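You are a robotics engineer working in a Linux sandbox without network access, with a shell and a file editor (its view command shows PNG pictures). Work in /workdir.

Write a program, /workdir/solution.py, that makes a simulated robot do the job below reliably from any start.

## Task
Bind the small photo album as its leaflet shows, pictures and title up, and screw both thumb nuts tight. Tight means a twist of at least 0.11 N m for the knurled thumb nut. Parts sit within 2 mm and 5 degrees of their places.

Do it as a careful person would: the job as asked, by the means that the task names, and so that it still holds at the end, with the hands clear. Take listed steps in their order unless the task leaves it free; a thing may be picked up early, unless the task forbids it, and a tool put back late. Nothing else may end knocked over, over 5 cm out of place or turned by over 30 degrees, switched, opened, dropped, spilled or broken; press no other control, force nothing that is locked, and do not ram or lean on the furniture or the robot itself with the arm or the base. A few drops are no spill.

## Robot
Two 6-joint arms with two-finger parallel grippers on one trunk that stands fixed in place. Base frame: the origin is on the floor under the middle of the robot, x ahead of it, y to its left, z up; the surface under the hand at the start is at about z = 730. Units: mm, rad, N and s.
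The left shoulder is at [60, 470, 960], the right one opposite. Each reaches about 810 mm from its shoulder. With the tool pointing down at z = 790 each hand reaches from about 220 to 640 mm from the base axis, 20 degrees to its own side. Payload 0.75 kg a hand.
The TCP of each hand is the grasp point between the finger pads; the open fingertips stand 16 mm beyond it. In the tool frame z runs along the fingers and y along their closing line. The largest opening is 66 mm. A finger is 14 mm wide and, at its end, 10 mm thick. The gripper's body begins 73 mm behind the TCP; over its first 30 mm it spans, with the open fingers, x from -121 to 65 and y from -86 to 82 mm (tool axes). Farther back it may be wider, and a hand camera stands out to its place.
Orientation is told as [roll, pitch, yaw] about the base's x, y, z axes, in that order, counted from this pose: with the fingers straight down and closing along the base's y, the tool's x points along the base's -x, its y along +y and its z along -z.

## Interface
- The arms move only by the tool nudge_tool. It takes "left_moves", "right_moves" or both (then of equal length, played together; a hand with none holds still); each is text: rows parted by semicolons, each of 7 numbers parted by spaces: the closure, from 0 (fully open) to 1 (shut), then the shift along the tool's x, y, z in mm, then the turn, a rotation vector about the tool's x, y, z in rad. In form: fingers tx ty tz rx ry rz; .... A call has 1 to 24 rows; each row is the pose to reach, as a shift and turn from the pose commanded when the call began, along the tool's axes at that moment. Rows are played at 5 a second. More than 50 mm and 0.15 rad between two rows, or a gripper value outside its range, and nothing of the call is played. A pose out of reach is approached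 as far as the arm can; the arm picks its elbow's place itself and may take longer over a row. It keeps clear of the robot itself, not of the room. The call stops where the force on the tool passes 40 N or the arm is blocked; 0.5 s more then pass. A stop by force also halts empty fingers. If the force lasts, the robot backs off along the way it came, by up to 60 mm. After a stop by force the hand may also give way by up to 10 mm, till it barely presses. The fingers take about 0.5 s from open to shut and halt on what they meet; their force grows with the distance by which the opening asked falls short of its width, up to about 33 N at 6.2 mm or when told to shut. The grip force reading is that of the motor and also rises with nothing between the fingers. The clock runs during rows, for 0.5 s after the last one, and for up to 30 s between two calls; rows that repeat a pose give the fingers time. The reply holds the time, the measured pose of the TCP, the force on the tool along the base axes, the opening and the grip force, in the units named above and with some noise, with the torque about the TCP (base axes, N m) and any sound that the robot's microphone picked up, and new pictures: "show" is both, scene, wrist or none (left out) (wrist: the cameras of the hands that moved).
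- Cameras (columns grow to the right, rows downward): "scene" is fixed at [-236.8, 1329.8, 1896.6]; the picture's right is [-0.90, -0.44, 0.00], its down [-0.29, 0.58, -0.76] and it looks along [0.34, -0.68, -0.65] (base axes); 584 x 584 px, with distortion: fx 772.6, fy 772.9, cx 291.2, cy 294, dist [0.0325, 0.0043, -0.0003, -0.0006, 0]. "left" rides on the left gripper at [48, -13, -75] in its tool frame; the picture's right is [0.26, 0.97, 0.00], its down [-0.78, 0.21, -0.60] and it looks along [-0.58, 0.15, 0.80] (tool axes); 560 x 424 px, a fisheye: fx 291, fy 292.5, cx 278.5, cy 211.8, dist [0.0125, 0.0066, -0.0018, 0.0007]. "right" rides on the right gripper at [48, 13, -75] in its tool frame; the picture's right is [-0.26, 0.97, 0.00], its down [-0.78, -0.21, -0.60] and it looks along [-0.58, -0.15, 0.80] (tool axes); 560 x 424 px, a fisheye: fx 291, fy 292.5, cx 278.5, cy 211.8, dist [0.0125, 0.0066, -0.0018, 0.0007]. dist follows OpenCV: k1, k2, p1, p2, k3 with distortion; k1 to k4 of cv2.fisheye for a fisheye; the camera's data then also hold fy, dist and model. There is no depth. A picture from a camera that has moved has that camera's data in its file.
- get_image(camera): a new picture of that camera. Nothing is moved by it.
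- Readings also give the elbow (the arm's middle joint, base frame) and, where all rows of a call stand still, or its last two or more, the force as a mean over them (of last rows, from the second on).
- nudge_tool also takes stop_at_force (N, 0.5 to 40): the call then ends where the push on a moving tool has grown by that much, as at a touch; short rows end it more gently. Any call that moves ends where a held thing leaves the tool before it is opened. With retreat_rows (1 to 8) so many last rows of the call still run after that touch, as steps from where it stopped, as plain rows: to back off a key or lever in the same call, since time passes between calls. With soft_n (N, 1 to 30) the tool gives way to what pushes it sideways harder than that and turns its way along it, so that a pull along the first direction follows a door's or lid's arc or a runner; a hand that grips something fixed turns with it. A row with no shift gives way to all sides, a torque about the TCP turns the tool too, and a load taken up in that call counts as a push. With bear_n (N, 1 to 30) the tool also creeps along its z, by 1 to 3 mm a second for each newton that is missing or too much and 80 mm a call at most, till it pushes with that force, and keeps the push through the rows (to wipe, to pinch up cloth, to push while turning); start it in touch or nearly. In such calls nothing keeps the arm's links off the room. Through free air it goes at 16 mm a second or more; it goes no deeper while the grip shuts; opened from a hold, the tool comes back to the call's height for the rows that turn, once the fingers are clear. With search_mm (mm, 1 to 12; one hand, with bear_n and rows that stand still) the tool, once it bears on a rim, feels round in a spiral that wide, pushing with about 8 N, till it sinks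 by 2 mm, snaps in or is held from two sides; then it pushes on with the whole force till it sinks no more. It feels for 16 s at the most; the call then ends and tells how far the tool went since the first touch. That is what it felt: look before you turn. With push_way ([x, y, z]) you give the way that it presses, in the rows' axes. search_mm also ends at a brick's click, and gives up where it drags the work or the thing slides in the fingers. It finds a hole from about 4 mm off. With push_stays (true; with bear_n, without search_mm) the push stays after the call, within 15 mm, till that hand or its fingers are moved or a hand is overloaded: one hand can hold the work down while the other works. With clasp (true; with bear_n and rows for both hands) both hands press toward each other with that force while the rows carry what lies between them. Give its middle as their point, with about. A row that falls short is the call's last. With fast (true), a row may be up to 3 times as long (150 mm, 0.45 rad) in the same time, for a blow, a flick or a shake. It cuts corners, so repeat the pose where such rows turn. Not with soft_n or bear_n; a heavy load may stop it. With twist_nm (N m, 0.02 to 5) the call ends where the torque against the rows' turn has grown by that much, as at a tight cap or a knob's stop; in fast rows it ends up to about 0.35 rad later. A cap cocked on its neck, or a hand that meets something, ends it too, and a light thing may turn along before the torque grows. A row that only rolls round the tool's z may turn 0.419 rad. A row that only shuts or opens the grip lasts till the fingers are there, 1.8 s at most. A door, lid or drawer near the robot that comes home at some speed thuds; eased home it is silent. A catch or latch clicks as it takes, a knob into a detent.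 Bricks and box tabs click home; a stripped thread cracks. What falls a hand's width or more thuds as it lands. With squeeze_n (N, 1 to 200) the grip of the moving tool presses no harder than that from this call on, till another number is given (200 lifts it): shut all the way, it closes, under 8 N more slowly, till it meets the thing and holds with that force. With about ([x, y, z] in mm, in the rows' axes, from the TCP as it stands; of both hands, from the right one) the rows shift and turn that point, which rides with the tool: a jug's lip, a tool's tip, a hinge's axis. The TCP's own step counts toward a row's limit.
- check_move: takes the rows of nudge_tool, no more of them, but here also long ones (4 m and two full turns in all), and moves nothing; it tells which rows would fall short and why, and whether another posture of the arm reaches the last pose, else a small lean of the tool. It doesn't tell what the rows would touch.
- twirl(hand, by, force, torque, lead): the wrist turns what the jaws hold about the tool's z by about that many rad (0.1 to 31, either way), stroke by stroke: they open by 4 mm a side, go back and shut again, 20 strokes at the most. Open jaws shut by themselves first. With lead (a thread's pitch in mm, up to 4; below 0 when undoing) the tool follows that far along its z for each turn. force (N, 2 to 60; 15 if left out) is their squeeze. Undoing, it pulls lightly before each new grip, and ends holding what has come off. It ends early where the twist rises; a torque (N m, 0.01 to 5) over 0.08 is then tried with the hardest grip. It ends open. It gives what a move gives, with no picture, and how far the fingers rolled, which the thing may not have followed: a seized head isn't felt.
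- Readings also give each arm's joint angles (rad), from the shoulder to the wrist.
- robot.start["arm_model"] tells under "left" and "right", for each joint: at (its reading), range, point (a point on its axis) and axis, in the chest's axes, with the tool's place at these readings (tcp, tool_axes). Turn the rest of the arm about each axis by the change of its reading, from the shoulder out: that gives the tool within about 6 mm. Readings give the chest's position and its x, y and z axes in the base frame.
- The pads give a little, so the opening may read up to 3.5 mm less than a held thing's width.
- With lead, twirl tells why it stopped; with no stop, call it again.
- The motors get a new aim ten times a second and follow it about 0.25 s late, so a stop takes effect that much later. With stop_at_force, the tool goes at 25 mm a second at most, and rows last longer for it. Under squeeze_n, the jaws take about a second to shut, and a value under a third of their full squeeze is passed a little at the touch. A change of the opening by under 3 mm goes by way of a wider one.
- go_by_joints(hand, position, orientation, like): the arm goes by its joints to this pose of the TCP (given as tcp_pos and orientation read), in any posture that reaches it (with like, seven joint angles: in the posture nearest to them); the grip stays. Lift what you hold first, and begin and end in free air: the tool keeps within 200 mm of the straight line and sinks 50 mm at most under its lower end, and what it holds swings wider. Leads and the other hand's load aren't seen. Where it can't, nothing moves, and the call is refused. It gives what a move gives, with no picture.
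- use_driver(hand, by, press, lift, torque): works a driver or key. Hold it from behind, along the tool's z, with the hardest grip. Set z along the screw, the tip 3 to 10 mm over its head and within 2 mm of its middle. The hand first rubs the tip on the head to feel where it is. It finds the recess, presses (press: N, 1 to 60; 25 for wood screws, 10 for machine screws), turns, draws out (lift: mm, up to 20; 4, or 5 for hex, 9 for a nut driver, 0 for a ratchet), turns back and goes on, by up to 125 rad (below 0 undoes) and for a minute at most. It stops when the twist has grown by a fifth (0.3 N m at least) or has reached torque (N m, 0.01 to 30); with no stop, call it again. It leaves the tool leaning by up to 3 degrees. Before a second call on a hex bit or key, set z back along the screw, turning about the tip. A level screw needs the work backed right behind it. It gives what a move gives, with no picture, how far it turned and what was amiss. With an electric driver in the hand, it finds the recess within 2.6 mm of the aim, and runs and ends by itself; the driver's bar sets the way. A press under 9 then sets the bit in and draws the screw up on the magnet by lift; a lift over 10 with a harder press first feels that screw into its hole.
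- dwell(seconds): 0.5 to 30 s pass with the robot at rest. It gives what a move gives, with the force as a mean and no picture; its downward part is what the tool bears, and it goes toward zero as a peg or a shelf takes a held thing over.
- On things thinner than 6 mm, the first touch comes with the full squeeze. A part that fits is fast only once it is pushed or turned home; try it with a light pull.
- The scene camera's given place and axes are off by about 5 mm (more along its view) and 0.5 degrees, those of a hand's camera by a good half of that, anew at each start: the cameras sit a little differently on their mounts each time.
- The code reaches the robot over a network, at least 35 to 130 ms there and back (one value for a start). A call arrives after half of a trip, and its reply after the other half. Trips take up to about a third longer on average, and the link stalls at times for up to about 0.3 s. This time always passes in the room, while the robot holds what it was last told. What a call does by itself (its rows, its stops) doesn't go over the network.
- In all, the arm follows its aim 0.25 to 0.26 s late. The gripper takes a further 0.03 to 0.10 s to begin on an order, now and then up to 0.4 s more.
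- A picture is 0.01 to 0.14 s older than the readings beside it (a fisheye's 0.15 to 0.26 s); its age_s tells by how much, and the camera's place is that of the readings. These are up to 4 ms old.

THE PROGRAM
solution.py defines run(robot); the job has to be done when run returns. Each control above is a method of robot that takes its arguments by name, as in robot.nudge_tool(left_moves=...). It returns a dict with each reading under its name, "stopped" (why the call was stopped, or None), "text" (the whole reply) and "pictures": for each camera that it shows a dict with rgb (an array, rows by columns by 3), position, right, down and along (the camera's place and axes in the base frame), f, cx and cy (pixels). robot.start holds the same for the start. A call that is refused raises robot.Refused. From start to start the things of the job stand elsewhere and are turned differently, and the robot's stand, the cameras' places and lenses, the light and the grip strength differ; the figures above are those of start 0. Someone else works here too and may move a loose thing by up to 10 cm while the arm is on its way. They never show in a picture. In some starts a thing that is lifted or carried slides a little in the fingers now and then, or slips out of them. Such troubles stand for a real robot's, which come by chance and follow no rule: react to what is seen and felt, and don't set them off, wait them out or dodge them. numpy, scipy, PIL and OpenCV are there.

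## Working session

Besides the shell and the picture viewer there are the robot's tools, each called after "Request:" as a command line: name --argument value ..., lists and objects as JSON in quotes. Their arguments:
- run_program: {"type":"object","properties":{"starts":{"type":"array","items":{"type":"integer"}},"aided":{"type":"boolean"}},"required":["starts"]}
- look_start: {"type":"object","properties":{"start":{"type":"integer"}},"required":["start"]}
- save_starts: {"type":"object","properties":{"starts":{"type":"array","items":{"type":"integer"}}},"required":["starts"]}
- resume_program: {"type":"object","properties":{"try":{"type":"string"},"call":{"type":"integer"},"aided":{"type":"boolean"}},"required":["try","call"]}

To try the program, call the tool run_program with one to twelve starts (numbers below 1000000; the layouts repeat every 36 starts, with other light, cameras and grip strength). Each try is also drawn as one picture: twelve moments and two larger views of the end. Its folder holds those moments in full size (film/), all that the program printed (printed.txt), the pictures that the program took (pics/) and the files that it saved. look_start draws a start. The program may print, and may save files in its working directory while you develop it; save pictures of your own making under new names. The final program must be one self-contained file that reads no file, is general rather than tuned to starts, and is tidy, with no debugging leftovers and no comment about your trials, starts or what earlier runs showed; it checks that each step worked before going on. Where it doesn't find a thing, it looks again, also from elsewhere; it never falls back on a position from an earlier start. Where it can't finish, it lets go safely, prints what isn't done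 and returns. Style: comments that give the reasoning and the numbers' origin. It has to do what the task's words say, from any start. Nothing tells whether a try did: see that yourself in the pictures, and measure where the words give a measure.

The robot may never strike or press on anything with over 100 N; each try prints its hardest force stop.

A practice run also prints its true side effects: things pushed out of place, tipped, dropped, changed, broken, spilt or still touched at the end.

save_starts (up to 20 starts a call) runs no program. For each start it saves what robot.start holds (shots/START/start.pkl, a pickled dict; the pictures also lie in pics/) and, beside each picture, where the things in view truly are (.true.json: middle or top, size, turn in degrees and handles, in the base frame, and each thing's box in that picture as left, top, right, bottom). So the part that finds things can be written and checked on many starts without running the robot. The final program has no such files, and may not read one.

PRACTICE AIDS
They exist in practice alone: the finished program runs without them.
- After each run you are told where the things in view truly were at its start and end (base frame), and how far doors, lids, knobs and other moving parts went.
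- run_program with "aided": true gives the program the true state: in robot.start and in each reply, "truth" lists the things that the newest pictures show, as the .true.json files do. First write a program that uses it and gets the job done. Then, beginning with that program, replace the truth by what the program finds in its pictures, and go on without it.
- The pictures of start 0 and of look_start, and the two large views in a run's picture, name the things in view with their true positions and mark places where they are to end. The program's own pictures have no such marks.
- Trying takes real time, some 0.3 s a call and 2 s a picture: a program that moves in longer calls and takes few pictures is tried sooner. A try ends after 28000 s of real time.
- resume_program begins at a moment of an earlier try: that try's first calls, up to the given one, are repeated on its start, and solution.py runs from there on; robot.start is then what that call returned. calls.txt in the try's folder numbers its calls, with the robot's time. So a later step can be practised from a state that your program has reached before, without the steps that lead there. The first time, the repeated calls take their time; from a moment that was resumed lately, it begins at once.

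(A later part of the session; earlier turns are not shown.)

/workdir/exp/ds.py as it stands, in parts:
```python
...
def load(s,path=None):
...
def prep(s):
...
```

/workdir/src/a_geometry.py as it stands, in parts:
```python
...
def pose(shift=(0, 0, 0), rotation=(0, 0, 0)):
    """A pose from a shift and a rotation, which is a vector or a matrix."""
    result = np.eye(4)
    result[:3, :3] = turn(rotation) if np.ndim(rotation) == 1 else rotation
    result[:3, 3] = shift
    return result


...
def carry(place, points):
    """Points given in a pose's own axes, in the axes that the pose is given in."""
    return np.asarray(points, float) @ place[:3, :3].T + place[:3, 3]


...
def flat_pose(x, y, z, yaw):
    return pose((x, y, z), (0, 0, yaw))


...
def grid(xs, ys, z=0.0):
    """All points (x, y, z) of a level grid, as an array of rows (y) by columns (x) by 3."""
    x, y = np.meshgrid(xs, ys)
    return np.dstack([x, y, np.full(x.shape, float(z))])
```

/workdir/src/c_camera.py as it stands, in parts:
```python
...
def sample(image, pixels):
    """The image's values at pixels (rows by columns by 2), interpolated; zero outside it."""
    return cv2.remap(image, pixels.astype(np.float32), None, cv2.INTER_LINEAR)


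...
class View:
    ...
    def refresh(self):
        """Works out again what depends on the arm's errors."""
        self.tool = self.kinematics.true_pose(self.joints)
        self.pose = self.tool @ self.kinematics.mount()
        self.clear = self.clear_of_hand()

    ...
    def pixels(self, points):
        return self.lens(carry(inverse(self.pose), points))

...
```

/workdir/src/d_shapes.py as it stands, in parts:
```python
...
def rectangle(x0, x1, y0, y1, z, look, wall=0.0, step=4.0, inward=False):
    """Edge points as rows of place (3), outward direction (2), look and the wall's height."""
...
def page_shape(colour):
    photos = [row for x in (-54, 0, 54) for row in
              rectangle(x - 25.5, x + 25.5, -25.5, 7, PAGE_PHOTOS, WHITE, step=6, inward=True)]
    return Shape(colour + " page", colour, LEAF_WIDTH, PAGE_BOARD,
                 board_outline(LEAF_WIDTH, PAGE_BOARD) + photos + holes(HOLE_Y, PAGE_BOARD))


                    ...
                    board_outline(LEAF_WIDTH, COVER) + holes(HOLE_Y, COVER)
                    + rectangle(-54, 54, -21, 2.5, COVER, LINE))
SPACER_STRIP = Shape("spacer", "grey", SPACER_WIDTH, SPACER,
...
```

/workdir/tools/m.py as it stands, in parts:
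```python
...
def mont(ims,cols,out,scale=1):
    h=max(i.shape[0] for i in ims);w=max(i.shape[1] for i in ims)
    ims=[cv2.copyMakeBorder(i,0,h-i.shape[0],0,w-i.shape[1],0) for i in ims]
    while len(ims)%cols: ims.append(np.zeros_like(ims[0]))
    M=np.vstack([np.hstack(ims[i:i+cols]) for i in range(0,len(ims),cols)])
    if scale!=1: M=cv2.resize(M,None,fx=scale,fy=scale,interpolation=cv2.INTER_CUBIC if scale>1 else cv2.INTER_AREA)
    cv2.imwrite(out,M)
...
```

```bash
cd /workdir; python - <<'E'
s=open('src/d_shapes.py').read()
s=s.replace("rectangle(x - 25.5, x + 25.5, -25.5, 7, PAGE","rectangle(x - 25.5, x + 25.5, -25.4, 7.6, PAGE").replace("rectangle(-54, 54, -21, 2.5,","rectangle(-54, 54, -20.7, 2.0,")
open('src/d_shapes.py','w').write(s)
E
cat > exp/t10.py <<'E'
from t6 import *
s=10;K,V,T,MI=prep(s);E,pl=pickle.load(open(f'cal{s}.pkl','rb'))
for h in K: K[h].errors=E[h]
vs=[v for h in K for v in V[h][:9]]
for v in vs: v.refresh()
def ortho(P,z,W,H,res=.4):
    G=carry(P,grid(np.arange(-W,W,res),np.arange(H,-H,-res),z));ims=[];ws=[]
    for v in vs:
        u=v.pixels(G);d=np.linalg.norm(G-v.pose[:3,3],axis=2);ims.append(sample(v.rgb,u)/v.level*110);ws.append((sample(v.clear,u)>0)*(250/d)**8)
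    I=np.uint8(np.clip(sum(i*w[...,None] for i,w in zip(ims,ws))/(sum(ws)[...,None]+1e-9),0,255))[...,::-1].copy()
    for x in np.arange(-W,W+1,10): cv2.line(I,(int((x+W)/res),0),(int((x+W)/res),12 if x%50 else 30),(0,255,0));
    for y in np.arange(-H,H+1,10): cv2.line(I,(0,int((y+H)/res)),(12 if y%50 else 30,int((y+H)/res)),(0,255,0))
    return I
r=[t for t in T if t['name']=='page rest'][0];P=flat_pose(r['centre'][0]-2,r['centre'][1]-2,730,np.radians(r['yaw']))@pose((-120,0,0))
mont([ortho(pl['back cover'],0,140,70),ortho(pl['back cover'],4,140,70),ortho(P,16,140,70),ortho(P,10,140,70),ortho(P,6,140,70),ortho(P,3,140,70)],2,'/workdir/view/a.png')
E
cd exp; python t10.py
```

```text
(no output)
```

View /workdir/view/a.png

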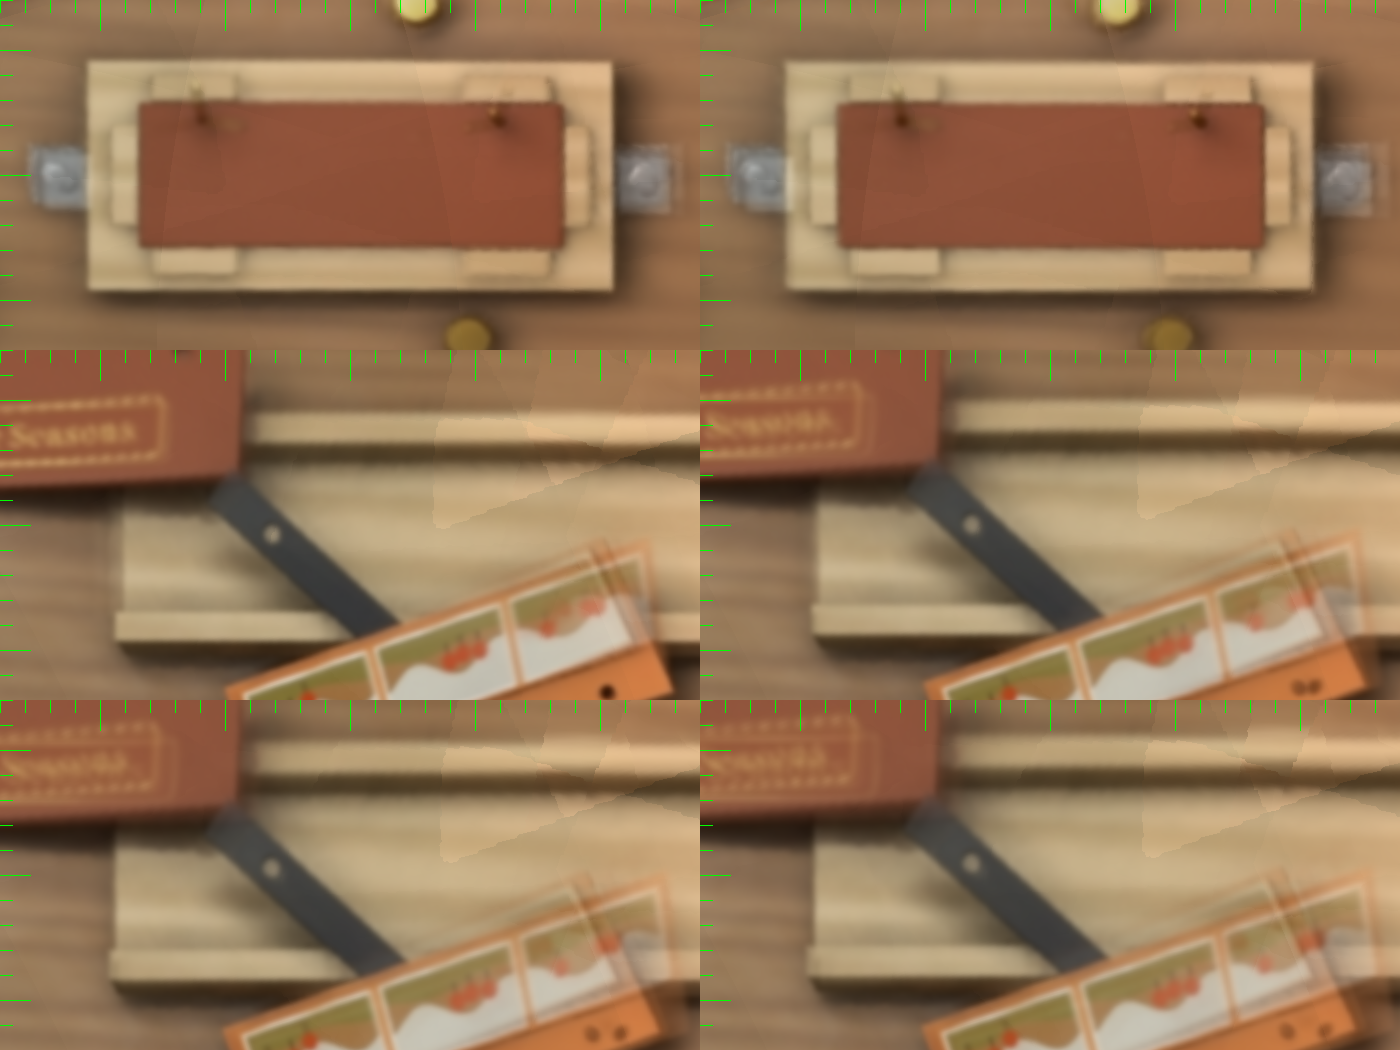

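```bash
cd /workdir && ls -la . src exp tools runs && wc -l src/*
```

```text
.:
total 96
drwxr-xr-x 10 agent agent  4096 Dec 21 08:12 .
drwxr-xr-x 22 root  root   4096 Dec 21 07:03 ..
-rw-r--r--  1 agent agent   543 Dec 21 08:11 build.py
drwxr-xr-x  2 agent agent  4096 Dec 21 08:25 exp
-rw-r--r--  1 agent agent 35025 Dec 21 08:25 lib.py
drwxr-xr-x  2 agent agent  4096 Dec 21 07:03 pics
drwxr-xr-x 22 agent agent  4096 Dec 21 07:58 runs
drwxr-xr-x 38 agent agent  4096 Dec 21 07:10 shots
-rw-r--r--  1 agent agent  4478 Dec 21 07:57 solution.py
drwxr-xr-x  2 agent agent  4096 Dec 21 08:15 src
drwxr-xr-x  3 agent agent  4096 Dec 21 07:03 start0
drwxr-xr-x  2 agent agent  4096 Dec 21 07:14 tools
drwxr-xr-x  2 agent agent  4096 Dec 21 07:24 view

exp:
total 4240
drwxr-xr-x  2 agent agent    4096 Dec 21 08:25 .
drwxr-xr-x 10 agent agent    4096 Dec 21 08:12 ..
-rw-r--r--  1 agent agent    3633 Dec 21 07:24 ba.py
-rw-r--r--  1 agent agent    1868 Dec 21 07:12 base.py
-rw-r--r--  1 agent agent    1499 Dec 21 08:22 cal10.pkl
-rw-r--r--  1 agent agent    1499 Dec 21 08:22 cal12.pkl
-rw-r--r--  1 agent agent    1499 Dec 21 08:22 cal19.pkl
-rw-r--r--  1 agent agent    1499 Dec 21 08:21 cal2.pkl
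-rw-r--r--  1 agent agent    1499 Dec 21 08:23 cal23.pkl
-rw-r--r--  1 agent agent    1499 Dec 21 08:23 cal24.pkl
-rw-r--r--  1 agent agent    1499 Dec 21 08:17 cal25.pkl
-rw-r--r--  1 agent agent    1499 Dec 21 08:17 cal27.pkl
-rw-r--r--  1 agent agent    1499 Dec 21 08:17 cal28.pkl
-rw-r--r--  1 agent agent    1499 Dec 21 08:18 cal35.pkl
-rw-r--r--  1 agent agent    1499 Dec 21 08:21 cal5.pkl
-rw-r--r--  1 agent agent    1499 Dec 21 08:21 cal7.pkl
-rw-r--r--  1 agent agent     950 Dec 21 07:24 cam.py
-rw-r--r--  1 agent agent 4168769 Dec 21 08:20 col.pkl
-rw-r--r--  1 agent agent    1766 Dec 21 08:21 ds.py
-rw-r--r--  1 agent agent    1393 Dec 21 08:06 fing.pkl
-rw-r--r--  1 agent agent    1753 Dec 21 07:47 fing.py
-rw-r--r--  1 agent agent    1497 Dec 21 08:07 fing0.pkl
-rw-r--r--  1 agent agent    1497 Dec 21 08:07 fing1.pkl
-rw-r--r--  1 agent agent    2591 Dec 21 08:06 fing2.py
-rw-r--r--  1 agent agent    2712 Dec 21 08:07 fing3.py
-rw-r--r--  1 agent agent    1279 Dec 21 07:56 fr.py
-rw-r--r--  1 agent agent     314 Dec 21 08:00 fr2.py
-rw-r--r--  1 agent agent     632 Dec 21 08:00 fr3.py
-rw-r--r--  1 agent agent    3395 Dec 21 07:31 kfit.py
-rw-r--r--  1 agent agent    1883 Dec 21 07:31 kfit2.py
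-rw-r--r--  1 agent agent    1315 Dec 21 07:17 kin.py
-rw-r--r--  1 agent agent    1200 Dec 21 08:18 o1
-rw-r--r--  1 agent agent    1191 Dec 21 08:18 o2
-rw-r--r--  1 agent agent    1962 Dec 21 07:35 t1.py
-rw-r--r--  1 agent agent    1099 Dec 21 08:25 t10.py
-rw-r--r--  1 agent agent    1197 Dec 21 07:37 t2.py
-rw-r--r--  1 agent agent    1534 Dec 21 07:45 t3.py
-rw-r--r--  1 agent agent     615 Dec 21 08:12 t4.py
-rw-r--r--  1 agent agent     917 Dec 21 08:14 t5.py
-rw-r--r--  1 agent agent    1792 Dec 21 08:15 t6.py
-rw-r--r--  1 agent agent    2636 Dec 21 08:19 t7.py
-rw-r--r--  1 agent agent     909 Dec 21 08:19 t8.py
-rw-r--r--  1 agent agent    1413 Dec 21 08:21 t9.py

runs:
total 88
drwxr-xr-x 22 agent agent 4096 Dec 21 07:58 .
drwxr-xr-x 10 agent agent 4096 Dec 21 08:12 ..
drwxr-xr-x  4 agent agent 4096 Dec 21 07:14 003_start0
drwxr-xr-x  4 agent agent 4096 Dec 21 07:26 004_start0
drwxr-xr-x  4 agent agent 4096 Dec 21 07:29 004_start27
drwxr-xr-x  4 agent agent 4096 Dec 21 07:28 004_start8
drwxr-xr-x  4 agent agent 4096 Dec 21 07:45 005_start10
drwxr-xr-x  4 agent agent 4096 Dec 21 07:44 005_start12
drwxr-xr-x  4 agent agent 4096 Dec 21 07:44 005_start19
drwxr-xr-x  4 agent agent 4096 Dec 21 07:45 005_start2
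drwxr-xr-x  4 agent agent 4096 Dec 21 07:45 005_start23
drwxr-xr-x  4 agent agent 4096 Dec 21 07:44 005_start24
drwxr-xr-x  4 agent agent 4096 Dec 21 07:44 005_start25
drwxr-xr-x  4 agent agent 4096 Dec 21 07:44 005_start27
drwxr-xr-x  4 agent agent 4096 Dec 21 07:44 005_start28
drwxr-xr-x  4 agent agent 4096 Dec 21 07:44 005_start35
drwxr-xr-x  4 agent agent 4096 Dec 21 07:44 005_start5
drwxr-xr-x  4 agent agent 4096 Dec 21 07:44 005_start7
drwxr-xr-x  4 agent agent 4096 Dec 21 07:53 006_start0
drwxr-xr-x  4 agent agent 4096 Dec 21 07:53 006_start8
drwxr-xr-x  4 agent agent 4096 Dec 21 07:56 007_start8
drwxr-xr-x  4 agent agent 4096 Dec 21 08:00 008_start3

src:
total 56
drwxr-xr-x  2 agent agent  4096 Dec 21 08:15 .
drwxr-xr-x 10 agent agent  4096 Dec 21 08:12 ..
-rw-r--r--  1 agent agent  2471 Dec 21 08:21 a_geometry.py
-rw-r--r--  1 agent agent  4255 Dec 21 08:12 b_kinematics.py
-rw-r--r--  1 agent agent  9343 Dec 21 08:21 c_camera.py
-rw-r--r--  1 agent agent  4154 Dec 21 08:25 d_shapes.py
-rw-r--r--  1 agent agent 11369 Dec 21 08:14 e_fitting.py
-rw-r--r--  1 agent agent  3423 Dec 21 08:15 f_calibration.py

tools:
total 16
drwxr-xr-x  2 agent agent 4096 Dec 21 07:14 .
drwxr-xr-x 10 agent agent 4096 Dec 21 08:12 ..
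-rw-r--r--  1 agent agent  709 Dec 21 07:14 m.py
-rw-r--r--  1 agent agent  454 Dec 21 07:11 montage.py
   80 src/a_geometry.py
   86 src/b_kinematics.py
  187 src/c_camera.py
   82 src/d_shapes.py
  212 src/e_fitting.py
   67 src/f_calibration.py
  714 total
```

```bash
cd /workdir && cat src/a_geometry.py src/b_kinematics.py src/c_camera.py
```

```text
"""Bind the small photo album: stack its leaves on the two posts and tighten both thumb nuts.

The arms' readings are some millimetres and degrees off, and a hole clears a post by about half a
millimetre. So the program first learns the arms' errors from the hand cameras' pictures of the
parts, then measures every part on the table, in the hand and on the stack by fitting its known
edges to a picture. Units are mm, rad and N; a pose is a 4 x 4 matrix in the base frame.
"""
import functools
import itertools

import cv2
import numpy as np
from scipy.spatial.transform import Rotation


# ------------------------------------------------------------------------------------ geometry

def turn(vector):
    """The rotation matrix of a rotation vector."""
    return cv2.Rodrigues(np.array(vector, float))[0]


def turn_of(matrix):
    """The rotation vector of a rotation matrix."""
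    return Rotation.from_matrix(matrix).as_rotvec()


def pose(shift=(0, 0, 0), rotation=(0, 0, 0)):
    """A pose from a shift and a rotation, which is a vector or a matrix."""
    result = np.eye(4)
    result[:3, :3] = turn(rotation) if np.ndim(rotation) == 1 else rotation
    result[:3, 3] = shift
    return result


def inverse(place):
    return pose(-place[:3, 3] @ place[:3, :3], place[:3, :3].T)


def carry(place, points):
    """Points given in a pose's own axes, in the axes that the pose is given in."""
    return np.asarray(points, float) @ place[:3, :3].T + place[:3, 3]


def step_between(start, end):
    """Shift and turn (six numbers) from one pose to another, along the axes of the first."""
    relative = inverse(start) @ end
    return np.r_[relative[:3, 3], turn_of(relative[:3, :3])]


def stepped(place, step):
    return place @ pose(step[:3], step[3:])


def raised(place, height):
    return pose((0, 0, height)) @ place


def flat_pose(x, y, z, yaw):
    return pose((x, y, z), (0, 0, yaw))


def yaw_of(place):
    return np.arctan2(place[1, 0], place[0, 0])


def lean_of(place):
    """The angle between a pose's z axis and the vertical, whichever way it points."""
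    return np.arccos(min(1.0, abs(place[2, 2])))


def spread(*sigmas):
    """A covariance from standard deviations."""
    return np.diag(np.square(np.array(sigmas, float)))


def grid(xs, ys, z=0.0):
    """All points (x, y, z) of a level grid, as an array of rows (y) by columns (x) by 3."""
    x, y = np.meshgrid(xs, ys)
    return np.dstack([x, y, np.full(x.shape, float(z))])
# ---------------------------------------------------------------------------------- kinematics

JOINTS = [0, 1, 3, 4, 5, 6]                 # the third of the seven readings is no real joint
FINGERS_DOWN = np.diag([-1.0, 1.0, -1.0])   # the tool's axes at roll = pitch = yaw = 0

# The hand cameras' nominal places on the tool, from the robot's description.
CAMERA_MOUNT = {"left": pose((48, -13, -75), (-0.5435, -0.4184, 1.265)),
                "right": pose((48, 13, -75), (-0.4489, -0.5823, 1.760))}

# An arm's errors: six joint offsets (rad), the bend of the four loaded joints under the arm's
# weight (rad at a lever of 300 mm), and the camera's shift and turn on its mount. The spreads
# follow the description: joints off by degrees, the camera by some 3 mm and 0.3 degrees.
ERROR_USUAL = np.r_[np.zeros(6), -0.0015, 0.01, -0.007, -0.005, np.zeros(6)]
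ERROR_SIGMA = np.r_[0.02, 0.02, 0.02, 0.04, 0.03, 0.04, [0.004] * 4, 3, 3, 4, [0.003] * 3]


class Kinematics:
    """Turns joint readings into poses and back, as read or with the arm's errors taken out."""

    def __init__(self, start, side):
        model = start["arm_model"][side]
        chest = np.round(start["chest position"])
        self.side = side
        self.at = np.array(model["at"])[JOINTS]
        self.limits = np.array(model["range"])[JOINTS]
        self.points = np.array(model["point"])[JOINTS] + chest
        axes = np.array(model["axis"])[JOINTS]
        self.axes = axes / np.linalg.norm(axes, axis=1, keepdims=True)
        self.tool = pose(model["tcp"] + chest, turn_of(np.transpose(model["tool_axes"])))
        self.shoulder = self.points[1]
        self.errors = ERROR_USUAL.copy()

    def chain(self, joints):
        """The tool's pose as the robot would read it, and each joint's axis and point."""
        place, axes, points = np.eye(4), np.empty((6, 3)), np.empty((6, 3))
        for i in range(6):
            axes[i], points[i] = place[:3, :3] @ self.axes[i], carry(place, self.points[i])
            rotation = turn(self.axes[i] * (joints[i] - self.at[i]))
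            place = place @ pose(self.points[i] - rotation @ self.points[i], rotation)
        return place @ self.tool, axes, points

    def read_pose(self, joints):
        return self.chain(joints)[0]

    def jacobian(self, joints):
        """How the tool shifts and turns along the base's axes with each joint."""
        tool, axes, points = self.chain(joints)
        return tool, np.hstack([np.cross(axes, tool[:3, 3] - points), axes]).T

    def joints_for_reading(self, place, seed):
        """The joints nearest to the seed that read as this pose; None if it is out of reach."""
        joints = np.array(seed, float)
        for _ in range(30):
            tool, jacobian = self.jacobian(joints)
            miss = np.r_[place[:3, 3] - tool[:3, 3], turn_of(place[:3, :3] @ tool[:3, :3].T)]
            step = np.linalg.lstsq(jacobian, miss, rcond=None)[0]
            joints += step * min(1.0, 0.4 / max(abs(step).max(), 1e-9))
            if abs(step).max() < 1e-5:
                return joints
        return None

    def slack(self, joints, errors):
        """By how much each joint truly stands beyond its reading."""
        tool, axes, points = self.chain(joints)

        def lever(joint, weight_at):
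            arm = weight_at - points[joint]
            return (arm[0] * axes[joint, 1] - arm[1] * axes[joint, 0]) / 300

        hand, wrist = tool[:3, 3], points[4]
        load = [1.2 * lever(1, points[2]) + (lever(1, wrist) + lever(1, hand)) / 2,
                (lever(2, wrist) + lever(2, hand)) / 2, lever(3, hand), lever(4, hand)]
        return errors[:6] + np.r_[0, errors[6:10] * load, 0]

    def true_pose(self, joints, errors=None):
        errors = self.errors if errors is None else errors
        return self.read_pose(joints + self.slack(joints, errors))

    def mount(self, errors=None):
        """The camera's pose in the tool's axes."""
        errors = self.errors if errors is None else errors
        nominal = CAMERA_MOUNT[self.side]
        return pose(nominal[:3, 3] + errors[10:13], nominal[:3, :3] @ turn(errors[13:]))

    def camera_pose(self, joints, errors=None):
        return self.true_pose(joints, errors) @ self.mount(errors)
# ------------------------------------------------------------------------------------ pictures

FULL_OPENING = 66.0
FINGERTIP = 16.0        # the fingertips stand this far beyond the TCP

# Each material's colour as (ln R/G, ln B/G), from its palest, under glare, to its deepest.
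# The table's wood is the reference for a camera's colour cast.
TABLE_COLOUR = np.array([0.29, -0.31])
COLOURS = {"table": ((0.21, -0.17), (0.35, -0.42)), "pine": ((0.13, -0.17), (0.26, -0.44)),
           "pink": ((0.28, 0.06), (0.34, 0.07)), "grey": ((0.03, 0.04), (0.05, -0.01)),
           "brown": ((0.44, -0.16), (0.68, -0.48)), "orange": ((0.46, -0.50), (0.56, -0.62)),
           "yellow": ((0.13, -0.64), (0.16, -0.85)), "brass": ((0.22, -0.66), (0.30, -0.95)),
           "green": ((-0.18, -0.30), (-0.32, -0.50)), "blue": ((-0.14, 0.19), (-0.28, 0.33))}


def colour_table():
    """For each material, its likelihood over colours from -1.28 to 1.27 by 0.01."""
    span = np.arange(-128, 128) / 100
    chroma, likes = grid(span, span)[..., :2], {}
    for name, (pale, deep) in COLOURS.items():
        way = np.subtract(deep, pale)
        off = chroma - pale - np.clip((chroma - pale) @ way / (way @ way), 0, 1)[..., None] * way
        likes[name] = (1 + (off ** 2).sum(2) / 0.07 ** 2) ** -4
    total = sum(likes.values()) + 0.01
    table = {name: like / total for name, like in likes.items()}
    table["bare"] = table["table"] + table["pine"] + table["pink"]
    # In shade the yellow page comes close to brass, and polished brass close to yellow.
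    table["yellow"], table["brass"] = (table["yellow"] + table["brass"] / 2,
                                       table["brass"] + table["yellow"] / 2)
    return {name: np.float32(like) for name, like in table.items()}


COLOUR_TABLE = colour_table()


def finger_outline(opening, side):
    """The tip's two corners and the edges that run up from them, in the tool's axes.

    These are the lines of a finger that the hand's camera sees against the background.
    """
    inner = side * opening / 2
    return (np.array([8.69, inner + side * 0.11, 16.79]), np.array([0.19, side * 0.49, -1]),
            np.array([-1.36, inner - side * 0.12, 16.03]), np.array([-0.35, side * 0.09, -1]))


def sample(image, pixels):
    """The image's values at pixels (rows by columns by 2), interpolated; zero outside it."""
    return cv2.remap(image, pixels.astype(np.float32), None, cv2.INTER_LINEAR)


def chroma_of(rgb):
    logs = np.log(rgb + 4)
    return np.dstack([logs[..., 0] - logs[..., 1], logs[..., 2] - logs[..., 1]])


class View:
    """A picture of a hand's camera, with the joint readings at which it was taken."""

    def __init__(self, kinematics, picture, joints, opening):
        self.kinematics, self.joints, self.opening = kinematics, joints, opening
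        self.picture = picture["rgb"]
        self.focal = np.array([picture["f"], picture["fy"]])
        self.centre = np.array([picture["cx"], picture["cy"]])
        self.distortion = np.array(picture["dist"])
        self.chroma, self.level = None, 100.0
        self.refresh()

    def refresh(self):
        """Works out again what depends on the arm's errors."""
        self.tool = self.kinematics.true_pose(self.joints)
        self.pose = self.tool @ self.kinematics.mount()
        self.clear = self.clear_of_hand()

    @property
    @functools.lru_cache(maxsize=6)
    def rgb(self):
        return cv2.GaussianBlur(self.picture.astype(np.float32), (0, 0), 0.7)

    def lens(self, points):
        """Pixels of points that are given in the camera's axes."""
        radius = np.hypot(points[..., 0], points[..., 1]) + 1e-9
        angle = np.minimum(np.arctan2(radius, points[..., 2]), 1.4)
        bent = angle * np.polyval(np.r_[self.distortion[::-1], 1], angle * angle)
        return points[..., :2] * (bent / radius)[..., None] * self.focal + self.centre

    def pixels(self, points):
        return self.lens(carry(inverse(self.pose), points))

    def clear_of_hand(self):
        """1 where the picture shows the room, 0 at the fingers and the lens's dark corners."""
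        height, width = self.picture.shape[:2]
        clear = np.zeros((height, width), np.uint8)
        cv2.circle(clear, (width // 2, height // 2), 305, 1, -1)
        clear[:2] = clear[-45:] = clear[:, :2] = clear[:, -2:] = 0
        from_tool = inverse(self.kinematics.mount())
        for side in (1, -1):
            near, up_near, far, up_far = finger_outline(self.opening, side)
            inner = side * self.opening / 2
            blade = [corner + up * rise for rise in (0, 15, 30, 45, 60, 80)
                     for corner, up in ((near, up_near), (far, up_far))]
            blade += [near + (0.19 * rise, 0, -rise) for rise in (30, 60)]
            blade += [near + (0.05 * rise, side * 0.56 * rise, -rise) for rise in (30, 60)]
            bracket = [(x, inner + side * y, z) for x in (-5, 19) for y in (0, 38)
                       for z in (-27, -75)]
            for solid in (blade, bracket):
                outline = cv2.convexHull(np.int32(self.lens(carry(from_tool, solid)).round()))
                cv2.fillConvexPoly(clear, outline, 0)
                cv2.polylines(clear, [outline], True, 0, 5)
        return clear

    def balance(self, cast):
        """Takes the camera's colour cast out, and gauges the exposure by the wood in view."""
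        rgb = self.rgb
        self.chroma = np.uint8(np.clip((chroma_of(rgb) - np.float32(cast)) * 100 + 128.5, 0, 255))
        light, clear = rgb.mean(2), self.clear > 0
        wood = np.r_[light[clear & (self.colour("table") > 0.6)],
                     light[clear & (self.colour("pine") > 0.6)] / 1.3]
        self.level = np.median(wood) if len(wood) > 2000 else 100.0

    def colour(self, name):
        """For each pixel, how likely it is to show this material."""
        like = COLOUR_TABLE[name][self.chroma[..., 1], self.chroma[..., 0]]
        if name == "grey":
            like *= np.clip((1.0 - self.rgb.mean(2) / self.level) / 0.25, 0, 1)
        if name == "brass":     # a lamp's reflection in it is overexposed
            red, green, blue = cv2.split(self.picture)
            like[(red > 245) & (green > 215) & (blue < 225)] = 1
        return like


def colour_cast(views):
    """A camera's colour cast: how far the commonest wood-like colour is from the table's."""
    chroma = np.vstack([chroma_of(view.rgb)[::4, ::4][view.clear[::4, ::4] > 0] for view in views])
    middle = TABLE_COLOUR
    for radius in (0.2, 0.15, 0.1, 0.07, 0.07, 0.07):
        middle = chroma[np.linalg.norm(chroma - middle, axis=1) < radius].mean(0)
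    return middle - TABLE_COLOUR


def calibrate_mount(views):
    """Finds the camera's place on the tool from the open fingers' outline.

    The fingers stay put in the pictures while the room changes, so the pictures' mean shows them
    dark on an even ground. Returns the mount's six errors and their information matrix.
    """
    view, kinematics = views[0], views[0].kinematics
    mean = cv2.GaussianBlur(np.mean([v.picture.mean(2) for v in views], 0), (0, 0), 0.7)
    points, along = [], []
    for side in (1, -1):
        near, up_near, far, up_far = finger_outline(FULL_OPENING, side)
        for start, way, steps in ((far, up_far, np.linspace(3, 22, 14)),
                                  (near, up_near, np.linspace(3, 22, 14)),
                                  (near, far - near, (0.3, 0.5, 0.7))):
            points += [start + way * step for step in steps]
            along += [way * (side if way is up_near else -side)] * len(steps)
    points, along = np.array(points), np.array(along)

    def shown(mount_errors, spots):
        return view.lens(carry(inverse(kinematics.mount(np.r_[np.zeros(10), mount_errors])), spots))

    errors, prior = np.zeros(6), np.diag(ERROR_SIGMA[10:] ** -2.0)
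    for reach in (24, 16, 10, 5, 3, 3):
        pixels = shown(errors, points)
        outward = (shown(errors, points + 0.01 * along) - pixels)[:, ::-1] * (1, -1)
        outward /= np.linalg.norm(outward, axis=1, keepdims=True)
        offsets = np.arange(-reach - 1, reach + 1.1, 0.5)
        light = sample(np.float32(mean), pixels[:, None] + offsets[:, None] * outward[:, None])
        rise = light[:, 2:] - light[:, :-2]
        edge = offsets[1:-1][0] + 0.5 * peak_places(rise, np.argmax(rise[:, 1:-1], 1) + 1)
        slopes = np.column_stack([((shown(errors + d, points) - pixels) * outward).sum(1) / 1e-4
                                  for d in np.eye(6) * 1e-4])
        step = np.zeros(6)
        for _ in range(4):
            weight = 3 / (1 + ((edge - slopes @ step) / max(0.5, reach / 4)) ** 2)
            information = slopes.T @ (slopes * weight[:, None]) + prior
            step = np.linalg.solve(information, slopes.T @ (weight * edge) - prior @ errors)
        errors += step
    return errors, information


def peak_places(curves, peaks):
    """Where the curves (rows) peak, between their samples, given one inner sample for each."""
    rows = np.arange(len(curves)).reshape((-1,) + (1,) * (peaks.ndim - 1))
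    before, top, after = (curves[rows, peaks + k] for k in (-1, 0, 1))
    return peaks + np.clip(0.5 * (before - after) / np.minimum(before - 2 * top + after, -1e-6),
                           -0.5, 0.5)
```

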